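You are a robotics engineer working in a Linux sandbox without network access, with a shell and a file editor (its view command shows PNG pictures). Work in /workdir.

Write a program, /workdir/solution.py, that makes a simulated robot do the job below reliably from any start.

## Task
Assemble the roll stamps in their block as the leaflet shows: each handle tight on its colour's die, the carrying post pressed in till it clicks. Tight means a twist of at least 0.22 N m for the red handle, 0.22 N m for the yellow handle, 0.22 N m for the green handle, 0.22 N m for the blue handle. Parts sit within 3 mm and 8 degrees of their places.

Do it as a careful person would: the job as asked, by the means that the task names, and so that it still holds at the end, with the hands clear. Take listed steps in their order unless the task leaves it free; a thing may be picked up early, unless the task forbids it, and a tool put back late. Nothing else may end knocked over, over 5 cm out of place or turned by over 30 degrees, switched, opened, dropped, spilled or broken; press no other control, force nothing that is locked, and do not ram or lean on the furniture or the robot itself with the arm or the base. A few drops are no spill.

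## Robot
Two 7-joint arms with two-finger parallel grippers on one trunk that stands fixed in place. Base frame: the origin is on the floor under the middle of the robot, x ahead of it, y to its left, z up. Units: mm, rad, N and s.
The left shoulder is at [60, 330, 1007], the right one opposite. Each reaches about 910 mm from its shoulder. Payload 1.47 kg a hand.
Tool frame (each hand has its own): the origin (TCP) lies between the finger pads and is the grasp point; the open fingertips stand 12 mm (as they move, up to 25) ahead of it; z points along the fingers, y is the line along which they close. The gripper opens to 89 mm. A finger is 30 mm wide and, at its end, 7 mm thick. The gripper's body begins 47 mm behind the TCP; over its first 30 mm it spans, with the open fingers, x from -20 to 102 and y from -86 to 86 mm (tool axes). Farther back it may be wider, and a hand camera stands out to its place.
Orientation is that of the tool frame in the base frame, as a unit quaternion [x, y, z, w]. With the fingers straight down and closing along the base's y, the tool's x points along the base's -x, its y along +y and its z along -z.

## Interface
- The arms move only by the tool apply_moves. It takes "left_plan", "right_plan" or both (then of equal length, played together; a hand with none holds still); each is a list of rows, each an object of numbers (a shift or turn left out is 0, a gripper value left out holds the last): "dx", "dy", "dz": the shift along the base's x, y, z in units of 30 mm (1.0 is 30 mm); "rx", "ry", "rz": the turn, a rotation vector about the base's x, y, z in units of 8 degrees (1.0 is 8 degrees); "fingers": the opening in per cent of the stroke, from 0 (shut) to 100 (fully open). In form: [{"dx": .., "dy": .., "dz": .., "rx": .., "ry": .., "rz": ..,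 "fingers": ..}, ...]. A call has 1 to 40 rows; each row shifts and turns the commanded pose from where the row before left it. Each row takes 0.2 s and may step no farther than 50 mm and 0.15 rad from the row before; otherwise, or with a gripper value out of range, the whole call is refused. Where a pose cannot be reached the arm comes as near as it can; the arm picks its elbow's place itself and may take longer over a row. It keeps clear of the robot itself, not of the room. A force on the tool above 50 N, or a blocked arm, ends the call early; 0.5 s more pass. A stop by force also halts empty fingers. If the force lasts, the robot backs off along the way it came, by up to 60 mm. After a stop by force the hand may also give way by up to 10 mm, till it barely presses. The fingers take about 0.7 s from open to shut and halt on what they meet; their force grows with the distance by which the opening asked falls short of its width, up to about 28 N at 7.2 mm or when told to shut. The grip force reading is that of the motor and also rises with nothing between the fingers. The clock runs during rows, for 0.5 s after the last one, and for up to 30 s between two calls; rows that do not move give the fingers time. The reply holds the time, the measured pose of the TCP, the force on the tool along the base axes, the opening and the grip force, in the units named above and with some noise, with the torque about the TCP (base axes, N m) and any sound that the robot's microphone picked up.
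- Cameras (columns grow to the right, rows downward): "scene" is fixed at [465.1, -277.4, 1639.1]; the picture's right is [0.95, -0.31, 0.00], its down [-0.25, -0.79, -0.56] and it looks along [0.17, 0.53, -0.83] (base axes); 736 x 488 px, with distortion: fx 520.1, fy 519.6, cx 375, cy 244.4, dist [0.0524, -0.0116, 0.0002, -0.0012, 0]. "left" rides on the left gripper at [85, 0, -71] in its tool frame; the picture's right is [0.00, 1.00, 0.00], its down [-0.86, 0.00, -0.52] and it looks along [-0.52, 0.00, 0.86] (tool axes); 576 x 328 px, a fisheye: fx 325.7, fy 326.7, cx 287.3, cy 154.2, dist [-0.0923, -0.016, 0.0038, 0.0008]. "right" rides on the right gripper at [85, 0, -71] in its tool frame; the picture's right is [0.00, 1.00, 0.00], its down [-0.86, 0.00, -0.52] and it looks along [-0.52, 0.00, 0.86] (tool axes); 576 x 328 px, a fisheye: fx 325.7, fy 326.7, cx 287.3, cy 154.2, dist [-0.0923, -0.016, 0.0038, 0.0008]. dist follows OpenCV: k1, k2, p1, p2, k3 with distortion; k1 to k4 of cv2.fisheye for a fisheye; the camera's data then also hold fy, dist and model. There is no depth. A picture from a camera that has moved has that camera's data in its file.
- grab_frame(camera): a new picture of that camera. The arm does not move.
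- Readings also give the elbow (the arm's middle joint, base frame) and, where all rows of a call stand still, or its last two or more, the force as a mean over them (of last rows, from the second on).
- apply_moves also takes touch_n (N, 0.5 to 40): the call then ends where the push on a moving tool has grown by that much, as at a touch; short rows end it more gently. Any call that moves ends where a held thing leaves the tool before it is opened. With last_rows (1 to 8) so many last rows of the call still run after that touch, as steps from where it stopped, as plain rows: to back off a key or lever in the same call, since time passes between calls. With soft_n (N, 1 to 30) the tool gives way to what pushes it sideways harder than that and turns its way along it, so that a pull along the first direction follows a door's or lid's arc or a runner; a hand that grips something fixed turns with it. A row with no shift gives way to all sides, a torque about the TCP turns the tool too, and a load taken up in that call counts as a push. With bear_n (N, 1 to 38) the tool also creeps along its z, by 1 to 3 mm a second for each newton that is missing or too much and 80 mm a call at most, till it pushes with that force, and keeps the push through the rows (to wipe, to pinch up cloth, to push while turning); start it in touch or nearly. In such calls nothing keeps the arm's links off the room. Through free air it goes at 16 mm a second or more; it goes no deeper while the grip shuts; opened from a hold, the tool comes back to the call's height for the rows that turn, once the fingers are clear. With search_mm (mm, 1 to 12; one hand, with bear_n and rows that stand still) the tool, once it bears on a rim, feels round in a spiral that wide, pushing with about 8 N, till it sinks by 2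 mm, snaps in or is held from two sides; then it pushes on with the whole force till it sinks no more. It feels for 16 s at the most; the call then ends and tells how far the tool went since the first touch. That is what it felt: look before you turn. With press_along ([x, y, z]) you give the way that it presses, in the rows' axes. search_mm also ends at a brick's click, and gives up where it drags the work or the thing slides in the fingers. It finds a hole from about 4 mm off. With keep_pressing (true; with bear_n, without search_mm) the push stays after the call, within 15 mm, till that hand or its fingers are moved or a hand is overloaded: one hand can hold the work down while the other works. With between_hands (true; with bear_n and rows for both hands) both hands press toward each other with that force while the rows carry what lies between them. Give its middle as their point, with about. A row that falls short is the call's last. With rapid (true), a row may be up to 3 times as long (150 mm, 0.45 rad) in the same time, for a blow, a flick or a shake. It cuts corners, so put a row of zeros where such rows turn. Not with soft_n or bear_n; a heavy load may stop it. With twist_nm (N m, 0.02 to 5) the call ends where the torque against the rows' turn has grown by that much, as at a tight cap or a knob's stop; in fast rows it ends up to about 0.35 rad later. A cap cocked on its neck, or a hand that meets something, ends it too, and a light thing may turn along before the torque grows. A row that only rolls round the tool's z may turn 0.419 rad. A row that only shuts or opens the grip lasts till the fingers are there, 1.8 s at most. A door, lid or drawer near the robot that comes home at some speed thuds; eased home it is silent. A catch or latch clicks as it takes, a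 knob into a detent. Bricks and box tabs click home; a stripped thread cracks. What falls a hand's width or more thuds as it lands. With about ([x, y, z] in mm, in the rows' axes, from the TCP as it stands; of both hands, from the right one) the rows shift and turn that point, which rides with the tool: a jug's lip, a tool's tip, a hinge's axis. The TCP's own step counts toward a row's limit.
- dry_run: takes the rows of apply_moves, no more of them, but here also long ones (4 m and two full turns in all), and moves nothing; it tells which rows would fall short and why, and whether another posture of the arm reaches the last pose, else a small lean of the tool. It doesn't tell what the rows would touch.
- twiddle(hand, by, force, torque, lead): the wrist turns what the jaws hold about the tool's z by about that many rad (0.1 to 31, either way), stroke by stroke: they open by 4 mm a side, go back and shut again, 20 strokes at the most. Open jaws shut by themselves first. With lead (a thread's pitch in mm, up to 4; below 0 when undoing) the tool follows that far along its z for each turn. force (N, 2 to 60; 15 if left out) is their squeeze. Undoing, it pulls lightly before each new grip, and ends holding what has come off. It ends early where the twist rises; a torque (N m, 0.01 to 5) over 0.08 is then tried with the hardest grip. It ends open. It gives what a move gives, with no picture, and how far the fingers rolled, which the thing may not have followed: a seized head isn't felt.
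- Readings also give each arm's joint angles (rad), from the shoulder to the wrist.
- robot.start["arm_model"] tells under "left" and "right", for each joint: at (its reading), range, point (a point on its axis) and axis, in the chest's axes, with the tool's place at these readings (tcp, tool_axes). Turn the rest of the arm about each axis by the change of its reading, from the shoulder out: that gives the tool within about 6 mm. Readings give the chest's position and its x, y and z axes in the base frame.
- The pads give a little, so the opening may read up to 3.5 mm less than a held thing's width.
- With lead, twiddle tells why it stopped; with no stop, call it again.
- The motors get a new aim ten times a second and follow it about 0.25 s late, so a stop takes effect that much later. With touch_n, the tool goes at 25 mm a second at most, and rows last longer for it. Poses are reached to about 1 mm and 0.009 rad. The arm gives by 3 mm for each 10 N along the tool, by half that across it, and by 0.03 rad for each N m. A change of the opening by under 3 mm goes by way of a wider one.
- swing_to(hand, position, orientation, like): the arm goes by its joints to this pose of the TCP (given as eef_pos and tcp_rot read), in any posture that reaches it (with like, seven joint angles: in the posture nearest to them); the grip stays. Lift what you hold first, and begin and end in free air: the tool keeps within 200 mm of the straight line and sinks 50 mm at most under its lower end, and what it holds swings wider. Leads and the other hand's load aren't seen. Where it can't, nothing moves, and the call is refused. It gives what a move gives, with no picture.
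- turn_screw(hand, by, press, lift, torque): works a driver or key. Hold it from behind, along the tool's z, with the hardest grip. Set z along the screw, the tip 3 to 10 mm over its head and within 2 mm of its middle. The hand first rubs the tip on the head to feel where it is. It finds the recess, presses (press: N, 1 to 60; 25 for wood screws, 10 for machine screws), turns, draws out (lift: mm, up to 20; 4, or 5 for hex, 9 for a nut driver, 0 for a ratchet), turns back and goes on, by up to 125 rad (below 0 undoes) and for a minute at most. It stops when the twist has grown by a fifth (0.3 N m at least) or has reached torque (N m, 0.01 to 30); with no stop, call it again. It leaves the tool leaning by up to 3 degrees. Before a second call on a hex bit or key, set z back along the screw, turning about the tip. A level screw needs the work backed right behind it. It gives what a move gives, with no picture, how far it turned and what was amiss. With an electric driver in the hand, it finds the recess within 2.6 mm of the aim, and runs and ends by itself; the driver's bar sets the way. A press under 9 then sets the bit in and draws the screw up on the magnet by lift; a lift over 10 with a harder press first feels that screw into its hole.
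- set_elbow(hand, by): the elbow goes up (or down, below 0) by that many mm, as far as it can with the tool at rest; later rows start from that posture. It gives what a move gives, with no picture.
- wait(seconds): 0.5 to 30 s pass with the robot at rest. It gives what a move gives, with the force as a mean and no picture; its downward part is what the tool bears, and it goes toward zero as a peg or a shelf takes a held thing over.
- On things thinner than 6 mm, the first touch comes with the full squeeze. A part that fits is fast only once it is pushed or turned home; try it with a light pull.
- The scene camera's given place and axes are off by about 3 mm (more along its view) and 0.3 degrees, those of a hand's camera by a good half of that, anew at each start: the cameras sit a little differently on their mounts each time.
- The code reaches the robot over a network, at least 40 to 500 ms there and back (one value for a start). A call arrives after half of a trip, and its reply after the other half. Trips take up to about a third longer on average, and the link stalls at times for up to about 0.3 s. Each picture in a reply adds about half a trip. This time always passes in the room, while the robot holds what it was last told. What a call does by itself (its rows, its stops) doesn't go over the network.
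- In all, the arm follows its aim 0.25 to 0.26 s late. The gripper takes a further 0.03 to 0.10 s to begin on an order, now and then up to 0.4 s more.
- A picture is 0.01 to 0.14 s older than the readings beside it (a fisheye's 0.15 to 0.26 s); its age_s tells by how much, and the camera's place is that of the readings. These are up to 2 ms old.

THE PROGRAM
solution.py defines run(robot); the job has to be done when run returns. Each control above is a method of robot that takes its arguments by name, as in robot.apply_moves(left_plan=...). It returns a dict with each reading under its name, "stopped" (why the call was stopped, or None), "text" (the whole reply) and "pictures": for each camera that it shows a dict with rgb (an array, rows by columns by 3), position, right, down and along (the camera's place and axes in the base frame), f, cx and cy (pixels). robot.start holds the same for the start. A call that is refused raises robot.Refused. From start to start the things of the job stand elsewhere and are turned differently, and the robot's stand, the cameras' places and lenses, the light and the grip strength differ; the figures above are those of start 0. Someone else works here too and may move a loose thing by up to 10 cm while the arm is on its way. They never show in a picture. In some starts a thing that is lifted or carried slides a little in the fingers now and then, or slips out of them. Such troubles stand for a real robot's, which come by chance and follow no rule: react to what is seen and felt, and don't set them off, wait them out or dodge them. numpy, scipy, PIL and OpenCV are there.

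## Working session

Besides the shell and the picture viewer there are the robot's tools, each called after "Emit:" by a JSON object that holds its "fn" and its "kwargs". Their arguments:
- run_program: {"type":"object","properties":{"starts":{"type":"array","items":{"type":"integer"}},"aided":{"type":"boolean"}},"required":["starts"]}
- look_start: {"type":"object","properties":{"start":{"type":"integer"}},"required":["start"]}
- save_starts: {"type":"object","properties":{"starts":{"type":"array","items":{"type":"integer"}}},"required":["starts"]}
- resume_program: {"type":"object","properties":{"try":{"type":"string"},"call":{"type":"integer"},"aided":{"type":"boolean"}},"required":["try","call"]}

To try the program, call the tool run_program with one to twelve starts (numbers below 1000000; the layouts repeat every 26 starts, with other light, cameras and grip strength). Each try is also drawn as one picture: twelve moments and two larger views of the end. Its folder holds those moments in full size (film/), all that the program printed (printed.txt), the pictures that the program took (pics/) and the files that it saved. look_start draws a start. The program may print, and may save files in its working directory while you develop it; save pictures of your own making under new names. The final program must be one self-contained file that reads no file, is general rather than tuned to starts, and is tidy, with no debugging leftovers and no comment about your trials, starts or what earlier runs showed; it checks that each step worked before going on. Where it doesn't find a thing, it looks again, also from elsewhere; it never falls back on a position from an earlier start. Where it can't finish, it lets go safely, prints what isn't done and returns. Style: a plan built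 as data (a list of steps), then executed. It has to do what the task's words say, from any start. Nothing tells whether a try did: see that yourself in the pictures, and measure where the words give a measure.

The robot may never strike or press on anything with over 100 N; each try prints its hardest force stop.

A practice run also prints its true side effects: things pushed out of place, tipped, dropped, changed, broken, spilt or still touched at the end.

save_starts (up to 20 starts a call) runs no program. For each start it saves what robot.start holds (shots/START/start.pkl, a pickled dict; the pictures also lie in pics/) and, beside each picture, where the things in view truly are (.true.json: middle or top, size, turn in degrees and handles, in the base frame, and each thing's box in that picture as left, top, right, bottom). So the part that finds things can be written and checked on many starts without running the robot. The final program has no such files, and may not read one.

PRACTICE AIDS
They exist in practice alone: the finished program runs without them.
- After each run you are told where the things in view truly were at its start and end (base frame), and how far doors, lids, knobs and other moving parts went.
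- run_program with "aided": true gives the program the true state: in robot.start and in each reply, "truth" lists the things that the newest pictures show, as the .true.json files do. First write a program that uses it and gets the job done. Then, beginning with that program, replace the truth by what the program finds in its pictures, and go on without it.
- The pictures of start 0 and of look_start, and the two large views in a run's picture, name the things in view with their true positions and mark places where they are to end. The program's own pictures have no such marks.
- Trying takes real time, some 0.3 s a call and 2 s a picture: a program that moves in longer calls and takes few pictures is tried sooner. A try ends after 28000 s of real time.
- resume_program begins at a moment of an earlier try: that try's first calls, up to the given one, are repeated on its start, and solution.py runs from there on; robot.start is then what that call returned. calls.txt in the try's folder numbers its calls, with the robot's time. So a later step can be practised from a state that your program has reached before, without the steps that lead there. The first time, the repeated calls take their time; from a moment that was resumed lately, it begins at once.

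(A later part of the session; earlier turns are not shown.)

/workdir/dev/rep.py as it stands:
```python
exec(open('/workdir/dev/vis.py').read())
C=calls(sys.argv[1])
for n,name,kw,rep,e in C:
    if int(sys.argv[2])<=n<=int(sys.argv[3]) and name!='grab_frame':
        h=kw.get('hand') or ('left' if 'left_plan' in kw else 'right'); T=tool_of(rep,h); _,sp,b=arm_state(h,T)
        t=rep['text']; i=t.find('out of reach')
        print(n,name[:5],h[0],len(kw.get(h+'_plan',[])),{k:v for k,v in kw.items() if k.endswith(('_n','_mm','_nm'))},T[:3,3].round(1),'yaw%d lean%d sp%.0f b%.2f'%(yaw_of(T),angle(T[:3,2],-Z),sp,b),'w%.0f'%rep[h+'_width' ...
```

Emit:
{"fn": "run_program", "kwargs": {"starts": [18,19,20,21,22,23], "aided": true}}

```text
start 18: the program ran to its end; ended at 1660 s after 819 calls; force stops 0; side effects: none; picture: runs/019_start18/film.png
truly, at the start (base frame, mm): marble stamp block middle [746.0, 174.0, 756.0], turned -92.0 degrees; red kaiser die middle [695.0, 421.0, 761.0], turned -67.0 degrees; ferrule middle [664.0, 180.0, 745.0], turned 10.0 degrees; yellow cross die middle [629.0, 546.0, 761.0], turned -80.0 degrees; ferrule middle [666.0, 253.0, 745.0], turned -18.0 degrees; green star die middle [897.0, 468.0, 761.0], turned -60.0 degrees; ferrule middle [660.0, 126.0, 745.0], turned -27.0 degrees; blue flower die middle [556.0, 386.0, 761.0], turned -26.0 degrees; ferrule middle [584.0, 145.0, 745.0], turned -6.0 degrees; red handle middle [667.0, -161.0, 770.0], turned 12.0 degrees; yellow handle middle [638.0, -72.0, 770.0], turned 36.0 degrees; green handle middle [657.0, 13.0, 770.0], turned 32.0 degrees; blue handle middle [721.0, -50.0, 770.0], turned 29.0 degrees; carrying post middle [813.0, -78.0, 808.0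], turned -95.0 degrees; green sheer curtain middle [410.0, 778.0, 1247.0], its own corners [[297.0, 809.0, 282.0], [704.0, 852.0, 99.0], [660.0, 811.0, 2385.0], [11.0, 789.0, 2385.0]], 3% lying open; ribbed candle stand middle [198.0, 1045.0, 976.0], turned 0.0 degrees
truly, at the end (base frame, mm): marble stamp block middle [746.0, 174.0, 756.0], turned -92.0 degrees; red kaiser die middle [751.0, 298.0, 781.0], turned -165.0 degrees; ferrule middle [743.0, 46.0, 789.0], turned 2.0 degrees; yellow cross die middle [748.0, 227.0, 781.0], turned -91.0 degrees; ferrule middle [698.0, 295.0, 753.0], turned 89.0 degrees; green star die middle [745.0, 121.0, 781.0], turned -92.0 degrees; ferrule middle [746.0, 120.0, 789.0], turned -50.0 degrees; blue flower die middle [743.0, 47.0, 781.0], turned -93.0 degrees; ferrule middle [748.0, 227.0, 789.0], turned 42.0 degrees; red handle middle [667.0, -161.0, 770.0], turned 12.0 degrees; yellow handle middle [748.0, 227.0, 828.0], turned 18.0 degrees; green handle middle [745.0, 121.0, 828.0], turned 15.0 degrees; blue handle middle [743.0, 47.0, 829.0], turned -40.0 degrees; carrying post middle [650.0, 220.0, 802.0], turned 0.0 degrees; green mailer left front ear middle [566.0, -486.0, 741.0], turned to -0.0 degrees (shut 90.0, open 0.0); green mailer left wall top middle [650.0, -442.0, 741.0], turned to 0.0 degrees (shut 90.0, open 0.0)
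truly, parts that move: green mailer left front ear turns from 90 (shut) to 0 (open) degrees: -0 at the start, -0 to -0 on the way, -0 at the end; green mailer left wall top turns from 90 (shut) to 0 (open) degrees: 0 at the start, 0 to 0 on the way, 0 at the end
FAILED ('place_part', 'red ferrule') there is no way to take the red ferrule
FAILED ('place_part', 'post') row 5 steps farther than a row can; nothing moved

start 19: the program ran to its end; ended at 1935 s after 995 calls; force stops 0; side effects: none; picture: runs/019_start19/film.png
truly, at the start (base frame, mm): marble stamp block middle [743.0, 206.0, 756.0], turned -96.0 degrees; red kaiser die middle [791.0, 430.0, 761.0], turned -67.0 degrees; ferrule middle [643.0, 268.0, 745.0], turned 39.0 degrees; yellow cross die middle [594.0, 508.0, 761.0], turned -38.0 degrees; ferrule middle [579.0, 208.0, 745.0], turned 35.0 degrees; green star die middle [704.0, 553.0, 761.0], turned -40.0 degrees; ferrule middle [630.0, 131.0, 745.0], turned 34.0 degrees; blue flower die middle [589.0, 340.0, 761.0], turned -2.0 degrees; ferrule middle [613.0, 25.0, 745.0], turned -20.0 degrees; red handle middle [678.0, -124.0, 770.0], turned -5.0 degrees; yellow handle middle [551.0, 45.0, 770.0], turned -21.0 degrees; green handle middle [691.0, -67.0, 770.0], turned 16.0 degrees; blue handle middle [596.0, -124.0, 770.0], turned -11.0 degrees; carrying post middle [776.0, -61.0, 808.0], turned -108.0 degrees; green mailer left front ear middle [566.0, -486.0, 741.0], turned to -0.0 degrees (shut 90.0, open 0.0); green mailer front wall middle [565.0, -600.0, 741.0], turned to 0.0 degrees (shut 90.0, open 0.0)
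truly, at the end (base frame, mm): marble stamp block middle [743.0, 206.0, 756.0], turned -96.0 degrees; red kaiser die middle [759.0, 332.0, 781.0], turned -97.0 degrees; ferrule middle [757.0, 332.0, 789.0], turned 81.0 degrees; yellow cross die middle [749.0, 259.0, 781.0], turned -96.0 degrees; ferrule middle [739.0, 153.0, 789.0], turned 17.0 degrees; green star die middle [738.0, 153.0, 781.0], turned -97.0 degrees; ferrule middle [730.0, 79.0, 789.0], turned -7.0 degrees; blue flower die middle [731.0, 79.0, 781.0], turned -52.0 degrees; ferrule middle [750.0, 259.0, 789.0], turned 15.0 degrees; red handle middle [756.0, 333.0, 828.0], turned -109.0 degrees; yellow handle middle [749.0, 259.0, 828.0], turned 160.0 degrees; green handle middle [738.0, 153.0, 829.0], turned 105.0 degrees; blue handle middle [731.0, 79.0, 828.0], turned -28.0 degrees; carrying post middle [743.0, 206.0, 823.0], turned -96.0 degrees; green mailer left front ear middle [566.0, -486.0, 741.0], turned to -0.0 degrees (shut 90.0, open 0.0); green mailer left wall top middle [650.0, -442.0, 741.0], turned to 0.0 degrees (shut 90.0, open 0.0)
truly, parts that move: green mailer left front ear turns from 90 (shut) to 0 (open) degrees: -0 at the start, -0 to -0 on the way, -0 at the end; green mailer front wall turns from 90 (shut) to 0 (open) degrees: 0 at the start, 0 to 0 on the way, 0 at the end; green mailer left wall top turns from 90 (shut) to 0 (open) degrees: 0 at the start, 0 to 0 on the way, 0 at the end; green mailer left back ear turns from 90 (shut) to 0 (open) degrees: 0 at the start, 0 to 0 on the way, 0 at the end; green mailer left inner wall turns from 90 (shut) to 0 (open) degrees: 0 at the start, 0 to 0 on the way, 0 at the end

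start 20: the program ran to its end; ended at 691 s after 318 calls; force stops 0; side effects: stamp cross on the floor; picture: runs/019_start20/film.png
truly, at the start (base frame, mm): marble stamp block middle [759.0, 206.0, 756.0], turned -84.0 degrees; red kaiser die middle [705.0, 460.0, 761.0], turned -89.0 degrees; ferrule middle [662.0, 238.0, 745.0], turned 32.0 degrees; yellow cross die middle [631.0, 524.0, 761.0], turned -44.0 degrees; ferrule middle [666.0, 132.0, 745.0], turned 13.0 degrees; green star die middle [788.0, 534.0, 761.0], turned -62.0 degrees; ferrule middle [614.0, 164.0, 745.0], turned 26.0 degrees; blue flower die middle [573.0, 438.0, 761.0], turned -8.0 degrees; ferrule middle [586.0, 54.0, 745.0], turned 11.0 degrees; red handle middle [716.0, -180.0, 770.0], turned -15.0 degrees; yellow handle middle [708.0, -118.0, 770.0], turned -1.0 degrees; green handle middle [594.0, -2.0, 770.0], turned -4.0 degrees; blue handle middle [554.0, -81.0, 770.0], turned 2.0 degrees; carrying post middle [782.0, -87.0, 808.0], turned -56.0 degrees; starter tin middle [629.0, -300.0, 749.0], turned -84.0 degrees; sea salt box middle [729.0, -300.0, 749.0], turned -94.0 degrees
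truly, at the end (base frame, mm): marble stamp block middle [759.0, 206.0, 756.0], turned -84.0 degrees; red kaiser die middle [745.0, 336.0, 781.0], turned -12.0 degrees; ferrule middle [662.0, 238.0, 745.0], turned 32.0 degrees; yellow cross die middle [-55.0, 396.0, 21.0], turned -74.0 degrees; ferrule middle [666.0, 132.0, 745.0], turned 13.0 degrees; green star die middle [792.0, 537.0, 761.0], turned -61.0 degrees; ferrule middle [614.0, 164.0, 745.0], turned 26.0 degrees; blue flower die middle [573.0, 438.0, 761.0], turned -8.0 degrees; ferrule middle [586.0, 54.0, 745.0], turned 11.0 degrees; red handle middle [716.0, -180.0, 770.0], turned -15.0 degrees; yellow handle middle [708.0, -118.0, 770.0], turned -1.0 degrees; green handle middle [594.0, -2.0, 770.0], turned -4.0 degrees; blue handle middle [554.0, -81.0, 770.0], turned 2.0 degrees; carrying post middle [782.0, -87.0, 808.0], turned -56.0 degrees; green mailer left front ear middle [566.0, -486.0, 741.0], turned to -0.0 degrees (shut 90.0, open 0.0); green mailer left wall top middle [650.0, -442.0, 741.0], turned to 0.0 degrees (shut 90.0, open 0.0)
truly, parts that move: green mailer left front ear turns from 90 (shut) to 0 (open) degrees: -0 at the start, -0 to -0 on the way, -0 at the end; green mailer left wall top turns from 90 (shut) to 0 (open) degrees: 0 at the start, 0 to 0 on the way, 0 at the end; green mailer left inner wall turns from 90 (shut) to 0 (open) degrees: 0 at the start, 0 to 0 on the way, 0 at the end
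FAILED ('place_part', 'yellow die') the left arm fell short
FAILED ('place_part', 'green die') the left arm fell short

start 21: the program ran to its end; ended at 3724 s after 1277 calls; force stops 0; side effects: none; picture: runs/019_start21/film.png
truly, at the start (base frame, mm): marble stamp block middle [739.0, 180.0, 756.0], turned -81.0 degrees; red kaiser die middle [832.0, 415.0, 761.0], turned -81.0 degrees; ferrule middle [530.0, 182.0, 745.0], turned -6.0 degrees; yellow cross die middle [563.0, 496.0, 761.0], turned -88.0 degrees; ferrule middle [602.0, 236.0, 745.0], turned -12.0 degrees; green star die middle [701.0, 529.0, 761.0], turned -35.0 degrees; ferrule middle [577.0, 154.0, 745.0], turned -18.0 degrees; blue flower die middle [603.0, 406.0, 761.0], turned -26.0 degrees; ferrule middle [565.0, 78.0, 745.0], turned 11.0 degrees; red handle middle [744.0, -134.0, 770.0], turned -24.0 degrees; yellow handle middle [607.0, -49.0, 770.0], turned -36.0 degrees; green handle middle [614.0, 11.0, 770.0], turned 5.0 degrees; blue handle middle [710.0, -55.0, 770.0], turned 4.0 degrees; carrying post middle [829.0, -71.0, 808.0], turned -103.0 degrees; starter tin middle [629.0, -300.0, 749.0], turned -84.0 degrees; sea salt box middle [729.0, -300.0, 749.0], turned -94.0 degrees
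truly, at the end (base frame, mm): marble stamp block middle [739.0, 180.0, 756.0], turned -81.0 degrees; red kaiser die middle [639.0, 94.0, 756.0], turned 13.0 degrees; ferrule middle [748.0, 128.0, 789.0], turned 1.0 degrees; yellow cross die middle [731.0, 232.0, 781.0], turned -171.0 degrees; ferrule middle [602.0, 236.0, 745.0], turned -12.0 degrees; green star die middle [748.0, 127.0, 781.0], turned -21.0 degrees; ferrule middle [732.0, 232.0, 789.0], turned -14.0 degrees; blue flower die middle [760.0, 55.0, 781.0], turned -82.0 degrees; ferrule middle [760.0, 54.0, 789.0], turned 2.0 degrees; red handle middle [739.0, -139.0, 770.0], turned -14.0 degrees; yellow handle middle [731.0, 232.0, 828.0], turned -154.0 degrees; green handle middle [748.0, 127.0, 828.0], turned 98.0 degrees; blue handle middle [760.0, 55.0, 829.0], turned 112.0 degrees; carrying post middle [856.0, -23.0, 758.0], turned 7.0 degrees; green mailer left front ear middle [566.0, -486.0, 741.0], turned to -0.0 degrees (shut 90.0, open 0.0); green mailer left wall top middle [650.0, -442.0, 741.0], turned to 0.0 degrees (shut 90.0, open 0.0)
truly, parts that move: green mailer left front ear turns from 90 (shut) to 0 (open) degrees: -0 at the start, -0 to -0 on the way, -0 at the end; green mailer left wall top turns from 90 (shut) to 0 (open) degrees: 0 at the start, 0 to 0 on the way, 0 at the end; green mailer left inner wall turns from 90 (shut) to 0 (open) degrees: 0 at the start, 0 to 0 on the way, 0 at the end
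FAILED ('place_part', 'red die') the red die is not where it was seen
FAILED ('place_part', 'post') the post was not found

start 22: the program ran to its end; ended at 2893 s after 1282 calls; force stops 0; side effects: none; picture: runs/019_start22/film.png
truly, at the start (base frame, mm): marble stamp block middle [724.0, 171.0, 756.0], turned -79.0 degrees; red kaiser die middle [767.0, 398.0, 761.0], turned -60.0 degrees; ferrule middle [558.0, 252.0, 745.0], turned 26.0 degrees; yellow cross die middle [627.0, 558.0, 761.0], turned -53.0 degrees; ferrule middle [617.0, 282.0, 745.0], turned -21.0 degrees; green star die middle [798.0, 507.0, 761.0], turned -33.0 degrees; ferrule middle [609.0, 204.0, 745.0], turned 11.0 degrees; blue flower die middle [582.0, 364.0, 761.0], turned 4.0 degrees; ferrule middle [574.0, 132.0, 745.0], turned 27.0 degrees; red handle middle [730.0, -193.0, 770.0], turned 33.0 degrees; yellow handle middle [575.0, 10.0, 770.0], turned -19.0 degrees; green handle middle [676.0, -57.0, 770.0], turned -2.0 degrees; blue handle middle [585.0, -132.0, 770.0], turned -27.0 degrees; carrying post middle [782.0, -53.0, 808.0], turned -89.0 degrees; small stand middle [782.0, -53.0, 753.0], turned -89.0 degrees; starter tin middle [629.0, -300.0, 749.0], turned -84.0 degrees
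truly, at the end (base frame, mm): marble stamp block middle [724.0, 171.0, 756.0], turned -79.0 degrees; red kaiser die middle [697.0, 297.0, 781.0], turned 64.0 degrees; ferrule middle [750.0, 47.0, 789.0], turned 13.0 degrees; yellow cross die middle [714.0, 223.0, 781.0], turned -79.0 degrees; ferrule middle [700.0, 295.0, 789.0], turned 177.0 degrees; green star die middle [735.0, 119.0, 781.0], turned -80.0 degrees; ferrule middle [734.0, 119.0, 789.0], turned -5.0 degrees; blue flower die middle [749.0, 47.0, 781.0], turned -79.0 degrees; ferrule middle [715.0, 223.0, 789.0], turned 128.0 degrees; red handle middle [699.0, 295.0, 828.0], turned 12.0 degrees; yellow handle middle [714.0, 223.0, 828.0], turned -72.0 degrees; green handle middle [735.0, 119.0, 828.0], turned -64.0 degrees; blue handle middle [674.0, -132.0, 771.0], turned 168.0 degrees; carrying post middle [724.0, 171.0, 823.0], turned -79.0 degrees; green mailer left front ear middle [566.0, -486.0, 741.0], turned to -0.0 degrees (shut 90.0, open 0.0); green mailer left wall top middle [650.0, -442.0, 741.0], turned to 0.0 degrees (shut 90.0, open 0.0)
truly, parts that move: green mailer left front ear turns from 90 (shut) to 0 (open) degrees: -0 at the start, -0 to -0 on the way, -0 at the end; green mailer left wall top turns from 90 (shut) to 0 (open) degrees: 0 at the start, 0 to 0 on the way, 0 at the end; green mailer left inner wall turns from 90 (shut) to 0 (open) degrees: 0 at the start, 0 to 0 on the way, 0 at the end
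FAILED ('start_handle', 'blue handle') the blue handle was not found

start 23: the program ran to its end; ended at 1863 s after 934 calls; force stops 0; side effects: stamp star on the floor; picture: runs/019_start23/film.png
truly, at the start (base frame, mm): marble stamp block middle [747.0, 195.0, 756.0], turned -79.0 degrees; red kaiser die middle [720.0, 452.0, 761.0], turned -50.0 degrees; ferrule middle [566.0, 212.0, 745.0], turned -27.0 degrees; yellow cross die middle [617.0, 523.0, 761.0], turned -62.0 degrees; ferrule middle [635.0, 262.0, 745.0], turned 10.0 degrees; green star die middle [895.0, 379.0, 761.0], turned -75.0 degrees; ferrule middle [623.0, 39.0, 745.0], turned 23.0 degrees; blue flower die middle [619.0, 384.0, 761.0], turned -43.0 degrees; ferrule middle [549.0, 119.0, 745.0], turned 8.0 degrees; red handle middle [673.0, -161.0, 770.0], turned -2.0 degrees; yellow handle middle [622.0, -42.0, 770.0], turned 20.0 degrees; green handle middle [692.0, -28.0, 770.0], turned 35.0 degrees; blue handle middle [573.0, -117.0, 770.0], turned 11.0 degrees; carrying post middle [806.0, -133.0, 808.0], turned -53.0 degrees
truly, at the end (base frame, mm): marble stamp block middle [747.0, 195.0, 756.0], turned -79.0 degrees; red kaiser die middle [725.0, 321.0, 781.0], turned -79.0 degrees; ferrule middle [738.0, 247.0, 789.0], turned -29.0 degrees; yellow cross die middle [737.0, 247.0, 781.0], turned 11.0 degrees; ferrule middle [723.0, 320.0, 789.0], turned 22.0 degrees; ferrule middle [623.0, 39.0, 745.0], turned 23.0 degrees; blue flower die middle [771.0, 70.0, 781.0], turned -37.0 degrees; ferrule middle [771.0, 71.0, 789.0], turned -149.0 degrees; red handle middle [723.0, 320.0, 828.0], turned 57.0 degrees; yellow handle middle [737.0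, 247.0, 828.0], turned -13.0 degrees; green handle middle [692.0, -28.0, 770.0], turned 35.0 degrees; blue handle middle [771.0, 70.0, 829.0], turned -147.0 degrees; carrying post middle [747.0, 195.0, 823.0], turned -78.0 degrees; green mailer left front ear middle [566.0, -486.0, 741.0], turned to -0.0 degrees (shut 90.0, open 0.0); green mailer left wall top middle [650.0, -442.0, 741.0], turned to 0.0 degrees (shut 90.0, open 0.0); green mailer left inner wall middle [650.0, -409.0, 741.0], turned to 0.0 degrees (shut 90.0, open 0.0)
truly, parts that move: green mailer left front ear turns from 90 (shut) to 0 (open) degrees: -0 at the start, -0 to -0 on the way, -0 at the end; green mailer left wall top turns from 90 (shut) to 0 (open) degrees: 0 at the start, 0 to 0 on the way, 0 at the end; green mailer left inner wall turns from 90 (shut) to 0 (open) degrees: 0 at the start, 0 to 0 on the way, 0 at the end
FAILED ('place_part', 'green die') the green die was not found
```

```bash
cd /workdir
for s in 20 23; do echo "== $s"; grep -E "TROUBLE|locate|drag|CRASH|reply|DROP|plan|FAILED" runs/019_start$s/log.txt | grep -v "snap None" | cut -c1-190 | awk '/yellow ferrule|red ferrule/{exit} {print}' | head -24; done
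```

```text
== 20
30 70s p12 plan red die left [180 52.46 0] seat <706.6 459.1 776.7|177.7 28.7 0.0> <744.7 332.8 760.0|-0.0 -0.0 -155.5>
38 88s p15 DROP red die <703.6 457.3 846.0|-171.9 -26.5 -42.8>
39 90s p15 TROUBLE let go
63 137s p24 locate red die [630.69 -292.53 763.96] left 3 0.28 <628.5 -300.8 740.8|-1.6 -0.8 43.7>
71 156s p27 locate red die [753.67 512.75 768.79] left 3 0.58 <743.2 502.9 763.5|43.7 99.1 99.1>
71 156s p27 plan red die left [0 52.46 100] tip <752.5 508.7 778.6|-149.6 -55.7 -3.9> <575.0 269.4 757.8|35.2 35.2 -84.9>
76 178s p29 TROUBLE the red die is not where it was seen
104 228s p38 locate red die [632.09 -293.20 763.96] left 3 0.29 <628.6 -299.9 740.4|0.5 -0.9 13.4>
110 246s p41 locate red die [753.68 512.29 768.71] left 3 0.58 <743.1 503.0 763.5|43.9 98.9 98.9>
110 246s p41 plan red die left [180 52.46 90] rest <751.8 513.5 778.8|152.1 58.5 9.3> <561.8 260.0 763.5|117.6 18.6 117.6>
118 275s p44 TROUBLE the red die is not where it was seen
142 320s p53 locate red die [630.79 -291.58 763.96] left 3 0.29 <628.1 -300.6 740.4|-0.7 -0.8 44.3>
148 338s p56 locate red die [754.30 511.08 769.18] left 3 0.57 <744.3 501.7 763.5|43.9 98.9 98.9>
148 338s p56 plan red die left [0 52.46 -90] rest <752.9 512.3 778.8|-61.7 160.2 -25.4> <588.2 260.0 763.5|14.1 -89.2 -14.1>
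164 383s p61 plan red die right [180 52.46 50] rest <559.5 257.0 781.6|8.0 138.6 21.9> <575.0 260.0 740.0|-0.0 -0.0 -84.0>
182 429s p65 plan red die left [0 52.46 0] seat <575.6 262.7 776.7|179.0 -18.8 -0.0> <744.9 332.9 760.0|0.0 0.0 -11.6>
201 464s p70 plan yellow die left [0 44.97 5] seat <631.7 526.3 779.0|-164.4 -68.0 -7.2> <752.7 258.5 760.0|0.0 -0.0 6.2>
209 480s p73 DROP yellow die <662.2 457.7 880.1|162.6 53.6 50.5>
210 482s p73    reply thud None 
210 482s p73 TROUBLE let go
234 528s p82 locate yellow die [709.08 469.81 762.49] left 3 0.69 <709.4 456.1 762.5|2.4 -126.2 -126.2>
234 528s p82 plan yellow die left [0 44.97 55] rest <708.3 484.7 775.4|105.0 109.1 -33.1> <575.0 260.0 740.0|-0.0 -0.0 -90.0>
244 579s p86 TROUBLE the yellow die does not show in the fingers
255 606s p88    reply None None OUT OF REACH
== 23
28 65s p12 plan red die left [0 52.46 0] seat <718.2 450.3 776.7|176.8 34.0 0.0> <721.0 320.2 760.0|0.0 0.0 -6.7>
36 81s p15 DROP red die <715.7 424.8 831.1|-178.2 -24.8 0.4>
37 82s p15 TROUBLE let go
61 124s p24 locate red die [750.82 476.47 763.96] left 3 0.68 <745.2 469.9 773.6|63.3 138.8 55.5>
61 124s p24 plan red die left [180 52.46 140] rest <752.4 475.4 774.3|150.9 77.6 11.2> <565.9 300.0 773.6|159.2 25.2 63.7>
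75 176s p28 plan red die left [0 52.46 110] tip <582.0 298.2 777.5|-160.0 14.3 37.5> <628.4 133.4 757.8|-17.7 42.6 42.6>
95 215s p35 locate red die [635.00 140.00 767.19] left 3 0.80 <632.4 139.7 740.0|0.0 0.0 54.8>
95 215s p35 plan red die left [0 52.46 0] seat <633.3 142.3 776.7|178.0 -26.9 -0.0> <721.1 320.2 760.0|0.0 0.0 -6.6>
110 257s p40 plan yellow die left [0 44.97 0] seat <618.9 520.0 777.8|174.5 44.2 0.0> <735.7 245.8 760.0|0.0 0.0 11.3>
118 274s p43 DROP yellow die <697.0 338.7 879.3|169.6 24.7 42.2>
119 275s p43 TROUBLE let go
143 321s p52 locate yellow die [689.94 412.84 763.50] left 3 0.68 <690.4 403.1 772.9|10.0 -163.5 -67.8>
143 321s p52 plan yellow die left [0 44.97 -70] tip <687.4 427.3 770.2|93.5 -82.7 59.5> <581.6 293.4 754.6|-17.7 -42.6 -42.6>
163 381s p59 locate yellow die [575.00 300.00 764.02] left 3 0.78 <588.6 287.5 740.0|0.0 0.0 45.6>
163 381s p59 plan yellow die left [0 44.97 0] seat <588.6 287.5 777.8|166.7 -68.0 -0.0> <737.1 247.0 760.0|0.0 0.0 11.3>
178 410s p64 plan green die left [0 50.23 40] rest <883.1 380.4 769.9|162.6 -22.9 59.2> <575.0 300.0 740.0|-0.0 0.0 60.0>
186 427s p67 DROP green die <737.2 338.7 857.4|-161.8 -24.9 -58.9>
187 428s p67 TROUBLE let go
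188 429s p67    reply thud, thud None 
211 467s p76 locate green die [737.70 339.90 753.25] left 3 0.00 <755.6 140.3 760.0|0.0 0.0 -78.2>
233 519s p85 locate green die [931.68 45.92 844.13] left 3 0.04 <933.7 68.8 828.4|37.0 50.2 44.4>
239 543s p88 locate green die [737.70 339.90 753.25] left 3 0.00 <755.2 140.1 760.0|0.0 0.0 -78.1>
239 543s p88 TROUBLE the green die was not found
263 581s p97 locate green die [737.70 339.90 753.25] left 3 0.00 <755.9 140.0 760.0|0.0 0.0 -75.1>
```

```bash
cd /workdir && sed -n '/^234 .*locate/,/^262 /p' runs/019_start20/log.txt | cut -c1-170; python3 dev/rep.py runs/019_start20 240 256 | cut -c1-170; python3 dev/show.py runs/019_start20 28 29 85 86 -t -z | cut -c1-200
```

```text
234 528s p82 locate yellow die [709.08 469.81 762.49] left 3 0.69 <709.4 456.1 762.5|2.4 -126.2 -126.2>
234 528s p82 plan yellow die left [0 44.97 55] rest <708.3 484.7 775.4|105.0 109.1 -33.1> <575.0 260.0 740.0|-0.0 -0.0 -90.0>
236 563s p83 sight yellow die 0.74 <0.0 -0.2 0.5|0.2 0.0 -0.0>
238 565s p84 sight yellow die 0.81 <0.0 -0.1 -0.6|-0.4 -0.0 0.0>
241 571s p85 sight yellow die 0.82 <0.0 -0.3 -0.8|-0.1 -0.0 0.0>
241 571s p85 picked yellow die 44.90 <-16.6 0.3 27.0|159.4 -0.0 82.8> <-0.3 -0.2 0.8|-0.3 0.0 0.0>
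244 579s p86 TROUBLE the yellow die does not show in the fingers
244 579s p86 STEP place_part yellow die
255 606s p88    reply None None OUT OF REACH
256 606s p89 locate yellow die [615.00 330.00 753.39] left 3 0.77 <616.8 329.1 740.0|0.0 0.0 70.0>
256 606s p89 plan yellow die left [0 44.97 5] seat <615.2 329.7 779.0|176.2 -31.1 7.7> <753.4 259.5 760.0|0.0 0.0 6.5>
260 620s p90 sight yellow die 0.80 <-0.4 0.1 0.0|-0.0 -0.0 0.0>
262 622s p91 sight yellow die 0.79 <0.2 -0.2 0.0|0.0 0.0 -0.4>
240 apply l 1 {} [708.7 484.4 775. ] yaw92 lean35 sp12 b0.84 w45 [-0.33  1.21 -0.24  0.78  0.78  1.5   0.97] [-0.3, -0.2, 0.3] 
242 apply l 30 {} [576.1 272.2 797.2] yaw-89 lean55 sp170 b0.49 w45 [-0.65  0.68  0.48  1.91  0.77  1.02 -2.35] [-0.5, 0.5, -1.6] 
243 apply l 3 {} [575.3 271.  782.3] yaw-89 lean54 sp169 b0.47 w45 [-0.64  0.71  0.48  1.91  0.77  1.   -2.36] [-0.5, 0.5, -0.3] 
245 swing l 0 {} [575.3 271.  782.4] yaw-89 lean54 sp169 b0.47 w45 [-0.64  0.71  0.48  1.91  0.77  1.   -2.36] [0.0, 0.7, -1.4] 
246 apply l 4 {} [574.8 271.1 821.1] yaw-89 lean55 sp174 b0.50 w45 [-0.66  0.62  0.5   1.92  0.77  1.05 -2.32] [0.3, -0.1, -1.4] 
247 apply l 22 {} [610.3 316.9 820.2] yaw70 lean54 sp180 b0.35 w45 [ 0.18  1.12  0.43  1.28  1.76 -1.44 -0.78] [-0.2, 0.8, -1.0] 
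248 apply l 31 {'touch_n': 2.5} [612.7 317.3 768.2] yaw70 lean54 sp171 b0.31 w45 [ 0.21  1.24  0.4   1.21  1.73 -1.4  -0.74] [0.0, -0.3, 0.3] 
249 apply l 1 {} [612.7 317.3 768.1] yaw70 lean54 sp171 b0.31 w61 [ 0.21  1.24  0.4   1.21  1.73 -1.4  -0.74] [0.2, 0.3, 0.6] 
250 apply l 4 {} [611.1 319.1 814. ] yaw70 lean54 sp179 b0.35 w61 [ 0.19  1.13  0.42  1.28  1.76 -1.43 -0.77] [-0.2, -0.5, -0.8] 
251 apply l 9 {} [613.  330.1 863.1] yaw39 lean0 sp161 b0.79 w89 [-0.31  1.16  0.99  0.84  2.26 -1.46 -2.07] [0.9, 0.9, 0.2] 
253 apply l 6 {} [612.1 330.1 863.1] yaw0 lean0 sp162 b0.79 w89 [-0.34  1.19  1.1   0.87  2.16 -1.49 -2.73] [0.2, -0.1, 0.5] 
255 apply l 6 {} [611.6 330.7 863.6] yaw-25 lean0 sp164 b0.78 w89 [-0.42  1.36  1.52  0.94  1.77 -1.65 -3.06] [0.0, 0.2, -0.4] 1.649, -3.058] left_elbow: [346.2, 396.7, 1
p28 None None
p29 None None
p85 None None
p86 yellow die [575.3 258.5 774.7]
    {'name': 'yellow cross die', 'centre': [576.0, 259.0, 776.0], 'yaw': 180.0, 'tilt': 0, 'foot_top_z': [754.0, 798.0]}
```

View /workdir/pics/show.png

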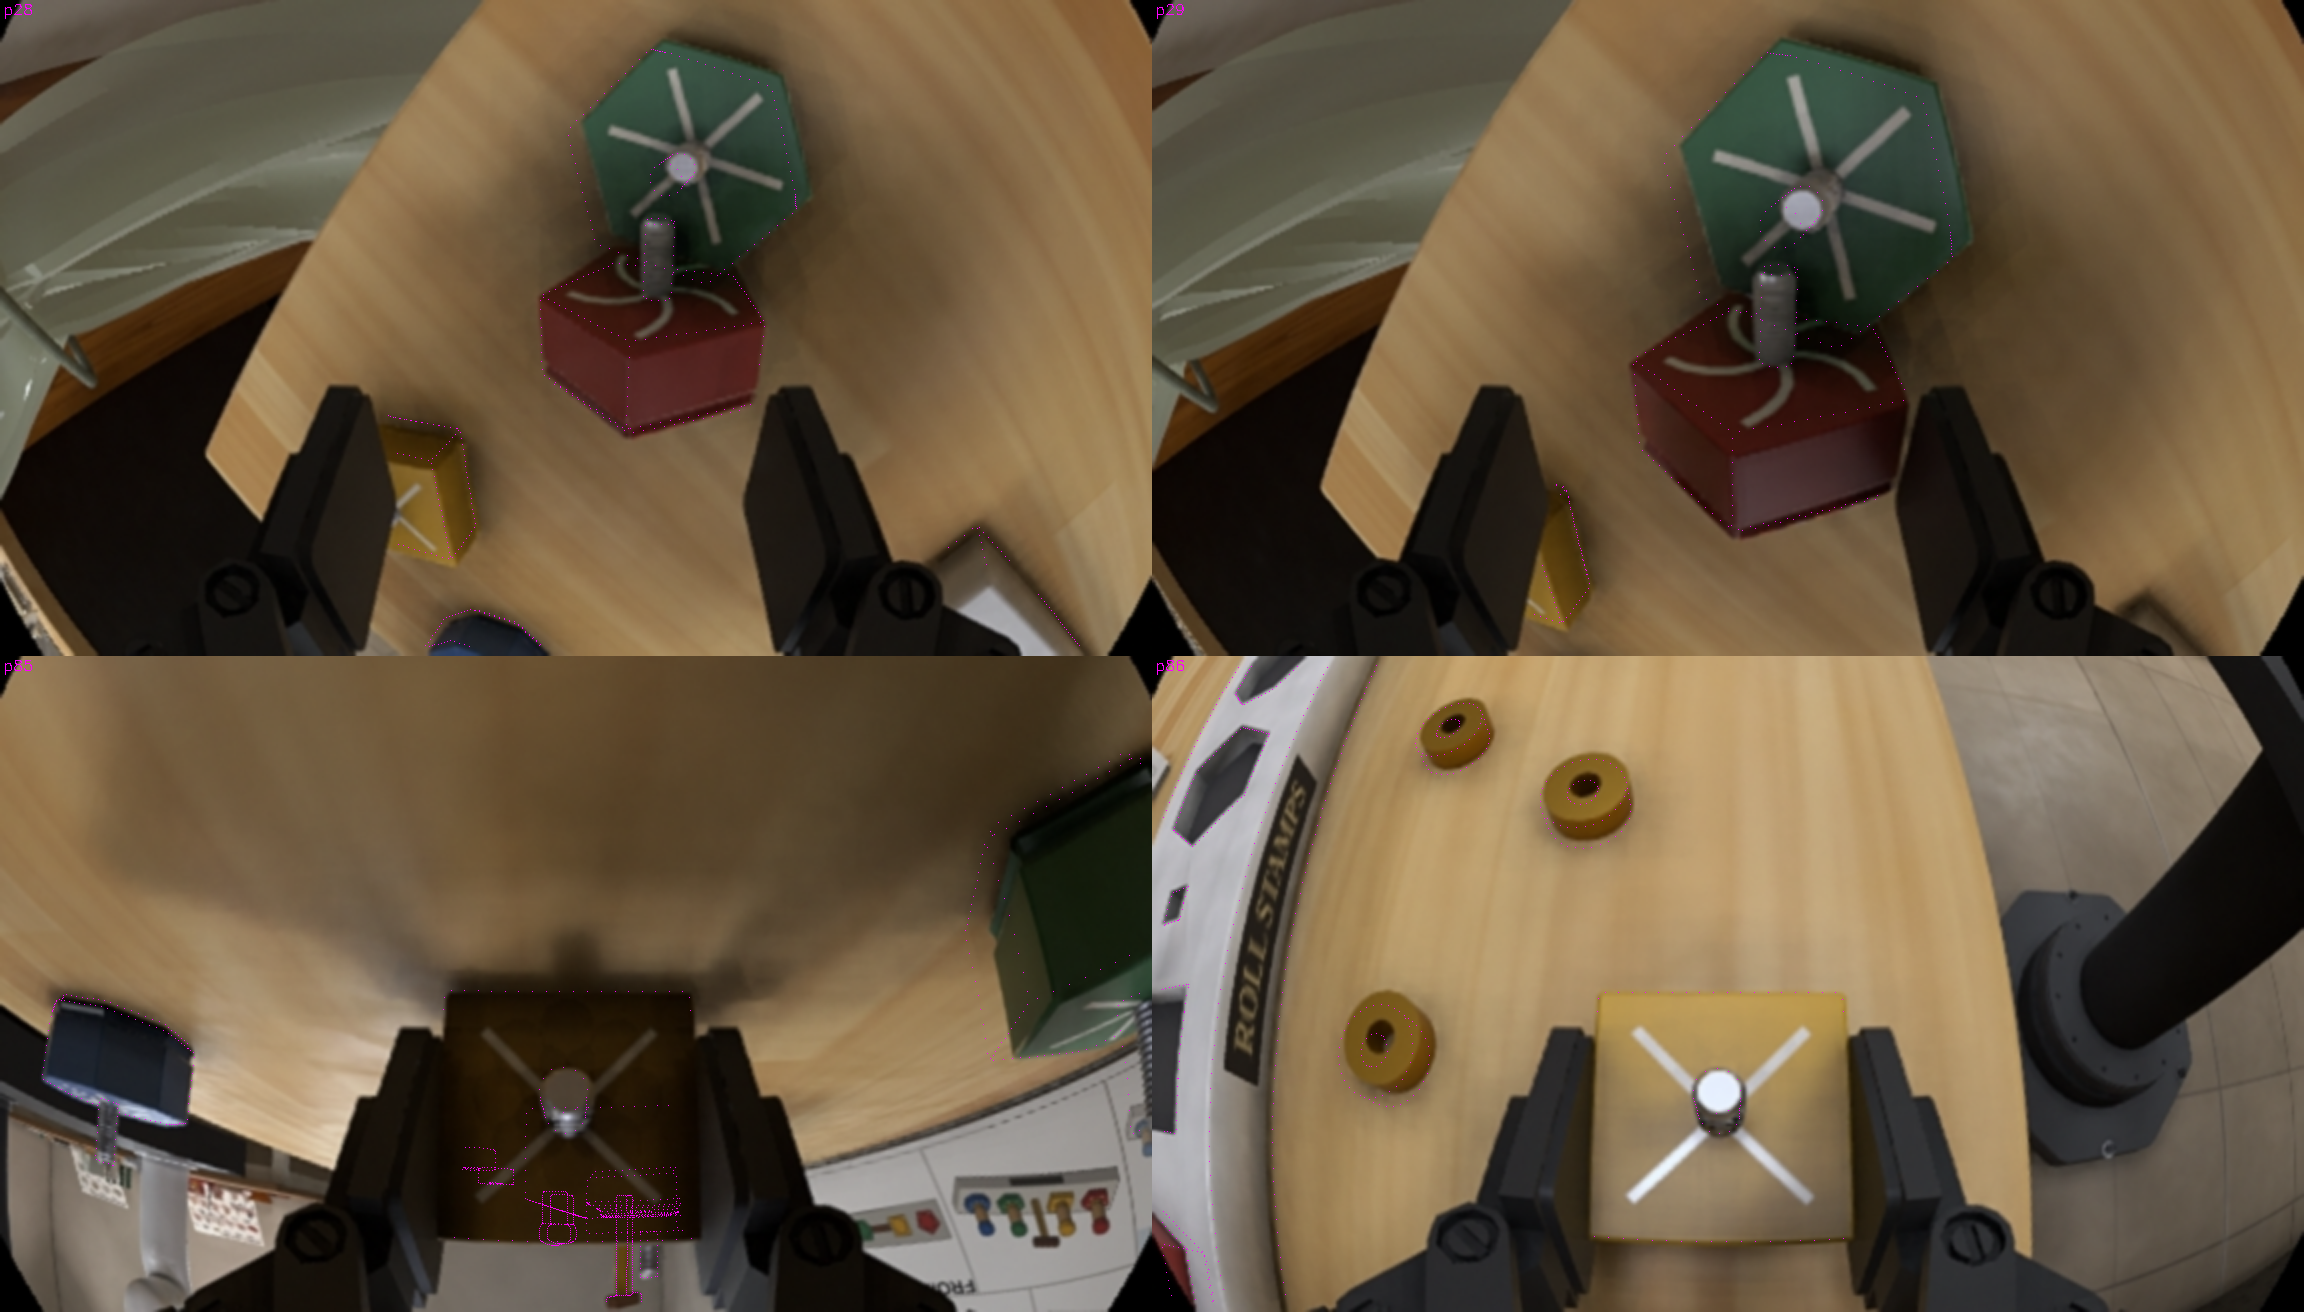

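```bash
cd /workdir && sed -n '/^262 /,$p' runs/019_start20/log.txt | grep -v "STEP" | cut -c1-150 | head -24; python3 dev/rep.py runs/019_start20 266 282 | cut -c1-150; echo; cat runs/01[6789]*/log.txt | grep -E " sight " | awk '{s=$(NF-5); if (s<0.56) print $5,$6,s}' | sort | tr '\n' ';'
```

```text
262 622s p91 sight yellow die 0.79 <0.2 -0.2 0.0|0.0 0.0 -0.4>
265 628s p92 sight yellow die 0.67 <0.3 1.8 0.0|0.0 0.0 -0.5>
265 628s p92 picked yellow die 44.80 <-1.7 -0.1 39.8|-179.6 -0.5 -8.1> <0.7 -0.0 1.2|0.0 0.0 0.2>
266 630s p92    reply None None OUT OF REACH
268 632s p92    reply None None OUT OF REACH
269 633s p92 TROUBLE the left arm fell short
271 635s p92    reply None None OUT OF REACH
273 638s p92    reply None None OUT OF REACH
274 638s p92 TROUBLE the left arm fell short
276 641s p92    reply None None OUT OF REACH
278 643s p92    reply None None OUT OF REACH
279 644s p92 TROUBLE the left arm fell short
279 644s p92 FAILED [place_part yellow die] the left arm fell short
281 646s p92    reply None None OUT OF REACH
283 648s p92    reply None None OUT OF REACH
286 652s p92 plan green die left [0 50.23 15] seat <787.6 537.7 780.2|178.1 -3.7 23.4> <765.5 153.8 760.0|0.0 0.0 -23.5>
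287 655s p92    reply thud, thud None OUT OF REACH
289 657s p92    reply None None OUT OF REACH
291 659s p92 TROUBLE the left arm fell short
293 660s p92    reply None None OUT OF REACH
295 662s p92    reply None None OUT OF REACH
296 663s p92 TROUBLE the left arm fell short
298 665s p92    reply None None OUT OF REACH
300 667s p92    reply None None OUT OF REACH
266 apply l 11 {} [651.1 313.5 846.9] yaw-12 lean5 sp149 b0.71 w45 [-0.16  1.42  1.54  0.46  1.66 -1.6  -3.06] [0.1, 0.1, -0.8]  -1.6, -3.063] left_el
267 swing l 0 {} [651.3 313.5 847. ] yaw-12 lean5 sp150 b0.71 w45 [-0.16  1.42  1.54  0.46  1.66 -1.6  -3.06] [-0.2, 0.7, -0.2] 
268 apply l 5 {} [651.9 312.8 846.3] yaw-12 lean5 sp150 b0.71 w45 [-0.16  1.42  1.54  0.46  1.66 -1.6  -3.05] [-0.4, -1.0, 0.5] 1.599, -3.053] left_el
269 swing l 0 {} [651.9 312.5 846. ] yaw-12 lean5 sp150 b0.70 w45 [-0.18  1.42  1.54  0.52  1.66 -1.59 -3.02] [-1.0, 0.0, -0.7] 
270 swing l 0 {} [651.8 312.7 846. ] yaw-12 lean5 sp150 b0.70 w45 [-0.18  1.42  1.54  0.51  1.66 -1.59 -3.02] [-0.1, -0.5, -0.5] 
271 apply l 4 {} [650.2 312.4 865.1] yaw-12 lean5 sp150 b0.73 w45 [-0.15  1.39  1.56  0.45  1.65 -1.63 -3.05] [-0.4, -0.5, 0.3] 1.627, -3.054] left_el
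272 swing l 0 {} [650.2 312.2 865.3] yaw-12 lean5 sp150 b0.73 w45 [-0.18  1.39  1.56  0.52  1.66 -1.62 -3.02] [-0.3, 0.1, -1.0] 
273 apply l 3 {} [649.6 312.5 868.7] yaw-12 lean5 sp149 b0.73 w45 [-0.19  1.4   1.61  0.52  1.61 -1.64 -3.02] [-0.8, 0.1, 0.5] 1.641, -3.019] left_elb
274 swing l 0 {} [649.6 312.9 868.7] yaw-12 lean5 sp149 b0.73 w45 [-0.17  1.39  1.6   0.48  1.62 -1.64 -3.04] [0.6, -0.2, -0.6] 
275 swing l 0 {} [649.6 312.3 868.3] yaw-12 lean5 sp149 b0.73 w45 [-0.17  1.4   1.6   0.48  1.62 -1.64 -3.04] [-0.1, 0.1, -0.3] 
276 apply l 4 {} [646.6 311.9 889.4] yaw-12 lean5 sp148 b0.76 w45 [-0.15  1.36  1.6   0.44  1.63 -1.67 -3.06] [0.3, 0.2, -0.2] 1.667, -3.056] left_elb
277 swing l 0 {} [646.6 312.  889.2] yaw-12 lean5 sp148 b0.76 w45 [-0.15  1.36  1.6   0.44  1.63 -1.67 -3.06] [-0.8, 0.2, 0.2] 
278 apply l 3 {} [645.6 312.7 895.1] yaw-12 lean6 sp148 b0.77 w45 [-0.16  1.35  1.59  0.45  1.64 -1.67 -3.05] [1.0, -0.5, -2.1] 1.672, -3.049] left_el
279 swing l 0 {} [645.4 312.3 895. ] yaw-12 lean6 sp149 b0.77 w45 [-0.18  1.35  1.59  0.5   1.65 -1.67 -3.03] [0.2, 0.1, -0.7] 
280 swing l 0 {} [645.5 312.5 895. ] yaw-12 lean6 sp149 b0.77 w45 [-0.18  1.35  1.59  0.49  1.65 -1.67 -3.03] [0.8, -0.4, -0.5] 
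281 apply l 4 {} [643.9 312.2 907.7] yaw-12 lean6 sp148 b0.78 w45 [-0.19  1.31  1.53  0.52  1.72 -1.66 -3.01] [-1.2, 0.1, -1.6] 1.663, -3.014] left_el
282 swing l 0 {} [644.  312.2 907.5] yaw-12 lean6 sp148 b0.78 w45 [-0.18  1.31  1.52  0.5   1.72 -1.66 -3.03] [0.3, -0.3, -0.6] 

blue die 0.00;blue ferrule 0.16;blue ferrule 0.31;blue ferrule 0.49;blue ferrule 0.54;green die 0.38;green die 0.38;green die 0.38;green die 0.47;green die 0.47;post 0.00 0.00;post 0.12 0.12;post 0.50 0.50;post 0.52 0.52;post 0.53 0.53;post 0.55 0.55;red die 0.00;red die 0.00;red die 0.22;red die 0.24;red die 0.24;red die 0.26;red die 0.28;red die 0.35;red die 0.40;red die 0.45;red die 0.46;red die 0.48;red die 0.49;red die 0.49;red die 0.52;red die 0.52;red die 0.53;red die 0.55;red ferrule 0.18;red ferrule 0.20;red ferrule 0.33;red ferrule 0.41;red ferrule 0.42;red ferrule 0.49;red ferrule 0.52;red ferrule 0.52;red handle 0.00;red handle 0.00;yellow die 0.00;yellow handle 0.00;yellow handle 0.00;yellow handle 0.55;
```

```bash
cd /workdir && echo "== 18"; grep -E "TROUBLE|locate|drag|CRASH|reply|DROP|plan|FAILED|foot|lowered|sunk" runs/019_start18/log.txt | sed -n '/plan post/,$p' | cut -c1-170 | head -22; echo "== 21"; grep -E "TROUBLE|locate|drag|CRASH|reply|DROP|plan|FAILED" runs/019_start21/log.txt | cut -c1-170 | sed '/FAILED/q' | head -24
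```

```text
== 18
758 1542s p251 plan post right [0 54 30] rest <810.8 -76.2 871.6|172.6 -6.9 46.2> <649.0 70.0 740.0|0.0 -0.0 0.0>
768 1564s p254 DROP post <777.5 -47.2 930.5|173.1 -5.9 45.9>
769 1565s p254 TROUBLE let go
791 1602s p263 locate post [651.52 -0.01 748.07] left 3 0.79 <756.1 -49.7 746.0|-112.7 24.4 114.7>
791 1602s p263 plan post left [0 54 -70] rest <648.2 -0.8 768.0|169.8 -36.7 28.4> <649.0 220.0 740.0|-0.0 0.0 90.0>
801 1637s p267 foot <0.0 0.0 0.0|0.0 -0.0 0.0>
805 1644s p267 plan post left [0 54 15] seat <649.0 222.6 866.6|119.3 -119.3 15.7> <746.4 173.3 760.0|-0.0 0.0 -1.4>
806 1644s p267 TROUBLE row 7 steps farther than a row can; nothing moved
808 1646s p267 plan post left [0 54 15] seat <649.0 222.6 866.6|119.3 -119.3 15.7> <746.4 173.3 760.0|-0.0 0.0 -1.4>
809 1646s p267 TROUBLE row 5 steps farther than a row can; nothing moved
811 1649s p267 plan post left [0 54 15] seat <649.0 222.6 866.6|119.3 -119.3 15.7> <746.4 173.3 760.0|-0.0 0.0 -1.4>
812 1649s p267 TROUBLE row 5 steps farther than a row can; nothing moved
814 1652s p267 plan post left [0 54 15] seat <649.0 222.6 866.6|119.3 -119.3 15.7> <746.4 173.3 760.0|-0.0 0.0 -1.4>
815 1652s p267 TROUBLE row 5 steps farther than a row can; nothing moved
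815 1652s p267 FAILED [place_part post] row 5 steps farther than a row can; nothing moved
== 21
28 67s p12 plan red die left [0 52.46 20] seat <831.1 418.4 780.5|175.1 -14.3 30.9> <718.8 305.8 760.0|0.0 0.0 -8.8>
36 84s p15 DROP red die <822.3 407.0 850.1|-161.2 14.0 -71.0>
37 85s p15 TROUBLE let go
61 130s p24 locate red die [913.54 409.95 763.96] left 3 0.65 <910.3 399.9 773.6|16.8 162.3 64.9>
61 130s p24 drag red die left <907.9 420.3 819.6|160.3 -19.8 66.4> <839.0 478.2 819.6|160.3 -19.8 66.4>
73 174s p27 locate red die [843.23 466.74 763.96] left 3 0.63 <912.2 398.4 773.6|16.4 162.4 64.9>
73 174s p27 drag red die left <909.7 418.8 819.6|160.2 -19.9 66.4> <840.8 476.6 819.6|160.2 -19.9 66.4>
85 202s p30 locate red die [845.07 465.16 763.96] left 3 0.63 <914.6 396.8 773.6|17.0 162.2 64.9>
85 202s p30 drag red die left <912.3 417.2 819.6|160.2 -20.1 66.3> <843.4 475.1 819.6|160.2 -20.1 66.3>
97 234s p33 locate red die [847.58 463.62 763.96] left 3 0.68 <892.1 414.1 773.6|88.0 117.7 47.1>
97 234s p33 plan red die left [180 52.46 170] rest <893.9 412.8 776.9|161.9 48.4 51.7> <575.0 310.9 773.6|-86.6 -119.2 -47.6>
111 271s p37 plan red die left [0 52.46 100] tip <577.0 329.3 776.1|119.8 102.3 -52.8> <638.4 163.4 757.8|-17.7 42.6 42.6>
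116 300s p39 TROUBLE the red die is not where it was seen
140 343s p48 locate red die [566.96 317.77 763.96] left 3 0.64 <567.4 306.7 773.6|1.5 166.8 66.7>
140 343s p48 plan red die left [180 52.46 -130] rest <567.3 317.4 774.2|103.0 -130.4 -7.1> <651.5 83.5 773.6|-135.1 82.8 61.6>
154 397s p52 plan red die left [0 52.46 100] tip <639.8 98.0 776.1|67.3 132.0 -38.6> <645.0 99.4 757.8|35.2 35.2 -84.9>
162 440s p55 TROUBLE the red die is not where it was seen
186 485s p64 locate red die [647.06 84.95 763.96] left 3 0.66 <653.3 78.3 773.6|56.7 -143.2 -57.3>
186 485s p64 plan red die left [180 52.46 -130] rest <645.7 86.0 774.2|143.9 -81.7 0.9> <651.5 83.5 773.6|-135.1 82.8 61.6>
191 521s p66 TROUBLE the red die is not where it was seen
215 564s p75 locate red die [649.63 90.10 763.96] left 3 0.69 <658.7 93.0 773.6|110.1 -89.8 -35.9>
215 564s p75 plan red die left [180 52.46 -140] rest <649.9 90.6 774.3|167.7 -2.7 -3.4> <651.5 83.5 773.6|-135.1 82.8 61.6>
228 614s p79 plan red die left [0 52.46 100] tip <639.8 98.0 776.1|67.3 132.0 -38.6> <645.0 99.4 757.8|35.2 35.2 -84.9>
236 656s p82 TROUBLE the red die is not where it was seen
```

```bash
cd /workdir && sed -n '/^111 .*plan/,/^116 /p;/^154 .*plan/,/^162 /p;/^186 .*plan/,/^191 /p' runs/019_start21/log.txt | grep -E "sight|hold" | cut -c1-120; python3 dev/show.py runs/019_start21 38 39 54 55 65 66 -t | cut -c1-200
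```

```text
113 297s p38 sight red die 0.63 <0.3 0.3 -0.2|0.5 -0.2 0.5>
115 299s p39 sight red die 0.46 <4.9 2.7 -3.6|-3.6 1.2 -3.9>
156 431s p53 sight red die 0.67 <2.2 -0.5 -2.2|-0.2 0.1 -0.2>
158 433s p54 sight red die 0.69 <2.0 3.6 -0.8|1.5 -0.5 1.6>
161 438s p55 sight red die 0.28 <3.9 1.7 -3.0|1.2 -0.4 1.3>
188 518s p65 sight red die 0.71 <0.1 -0.1 -0.1|-0.2 0.1 -0.2>
190 519s p66 sight red die 0.40 <-2.7 -0.6 2.2|4.3 -1.4 4.7>
p38 None None
p39 None None
p54 None None
p55 None None
p65 None None
p66 None None
```

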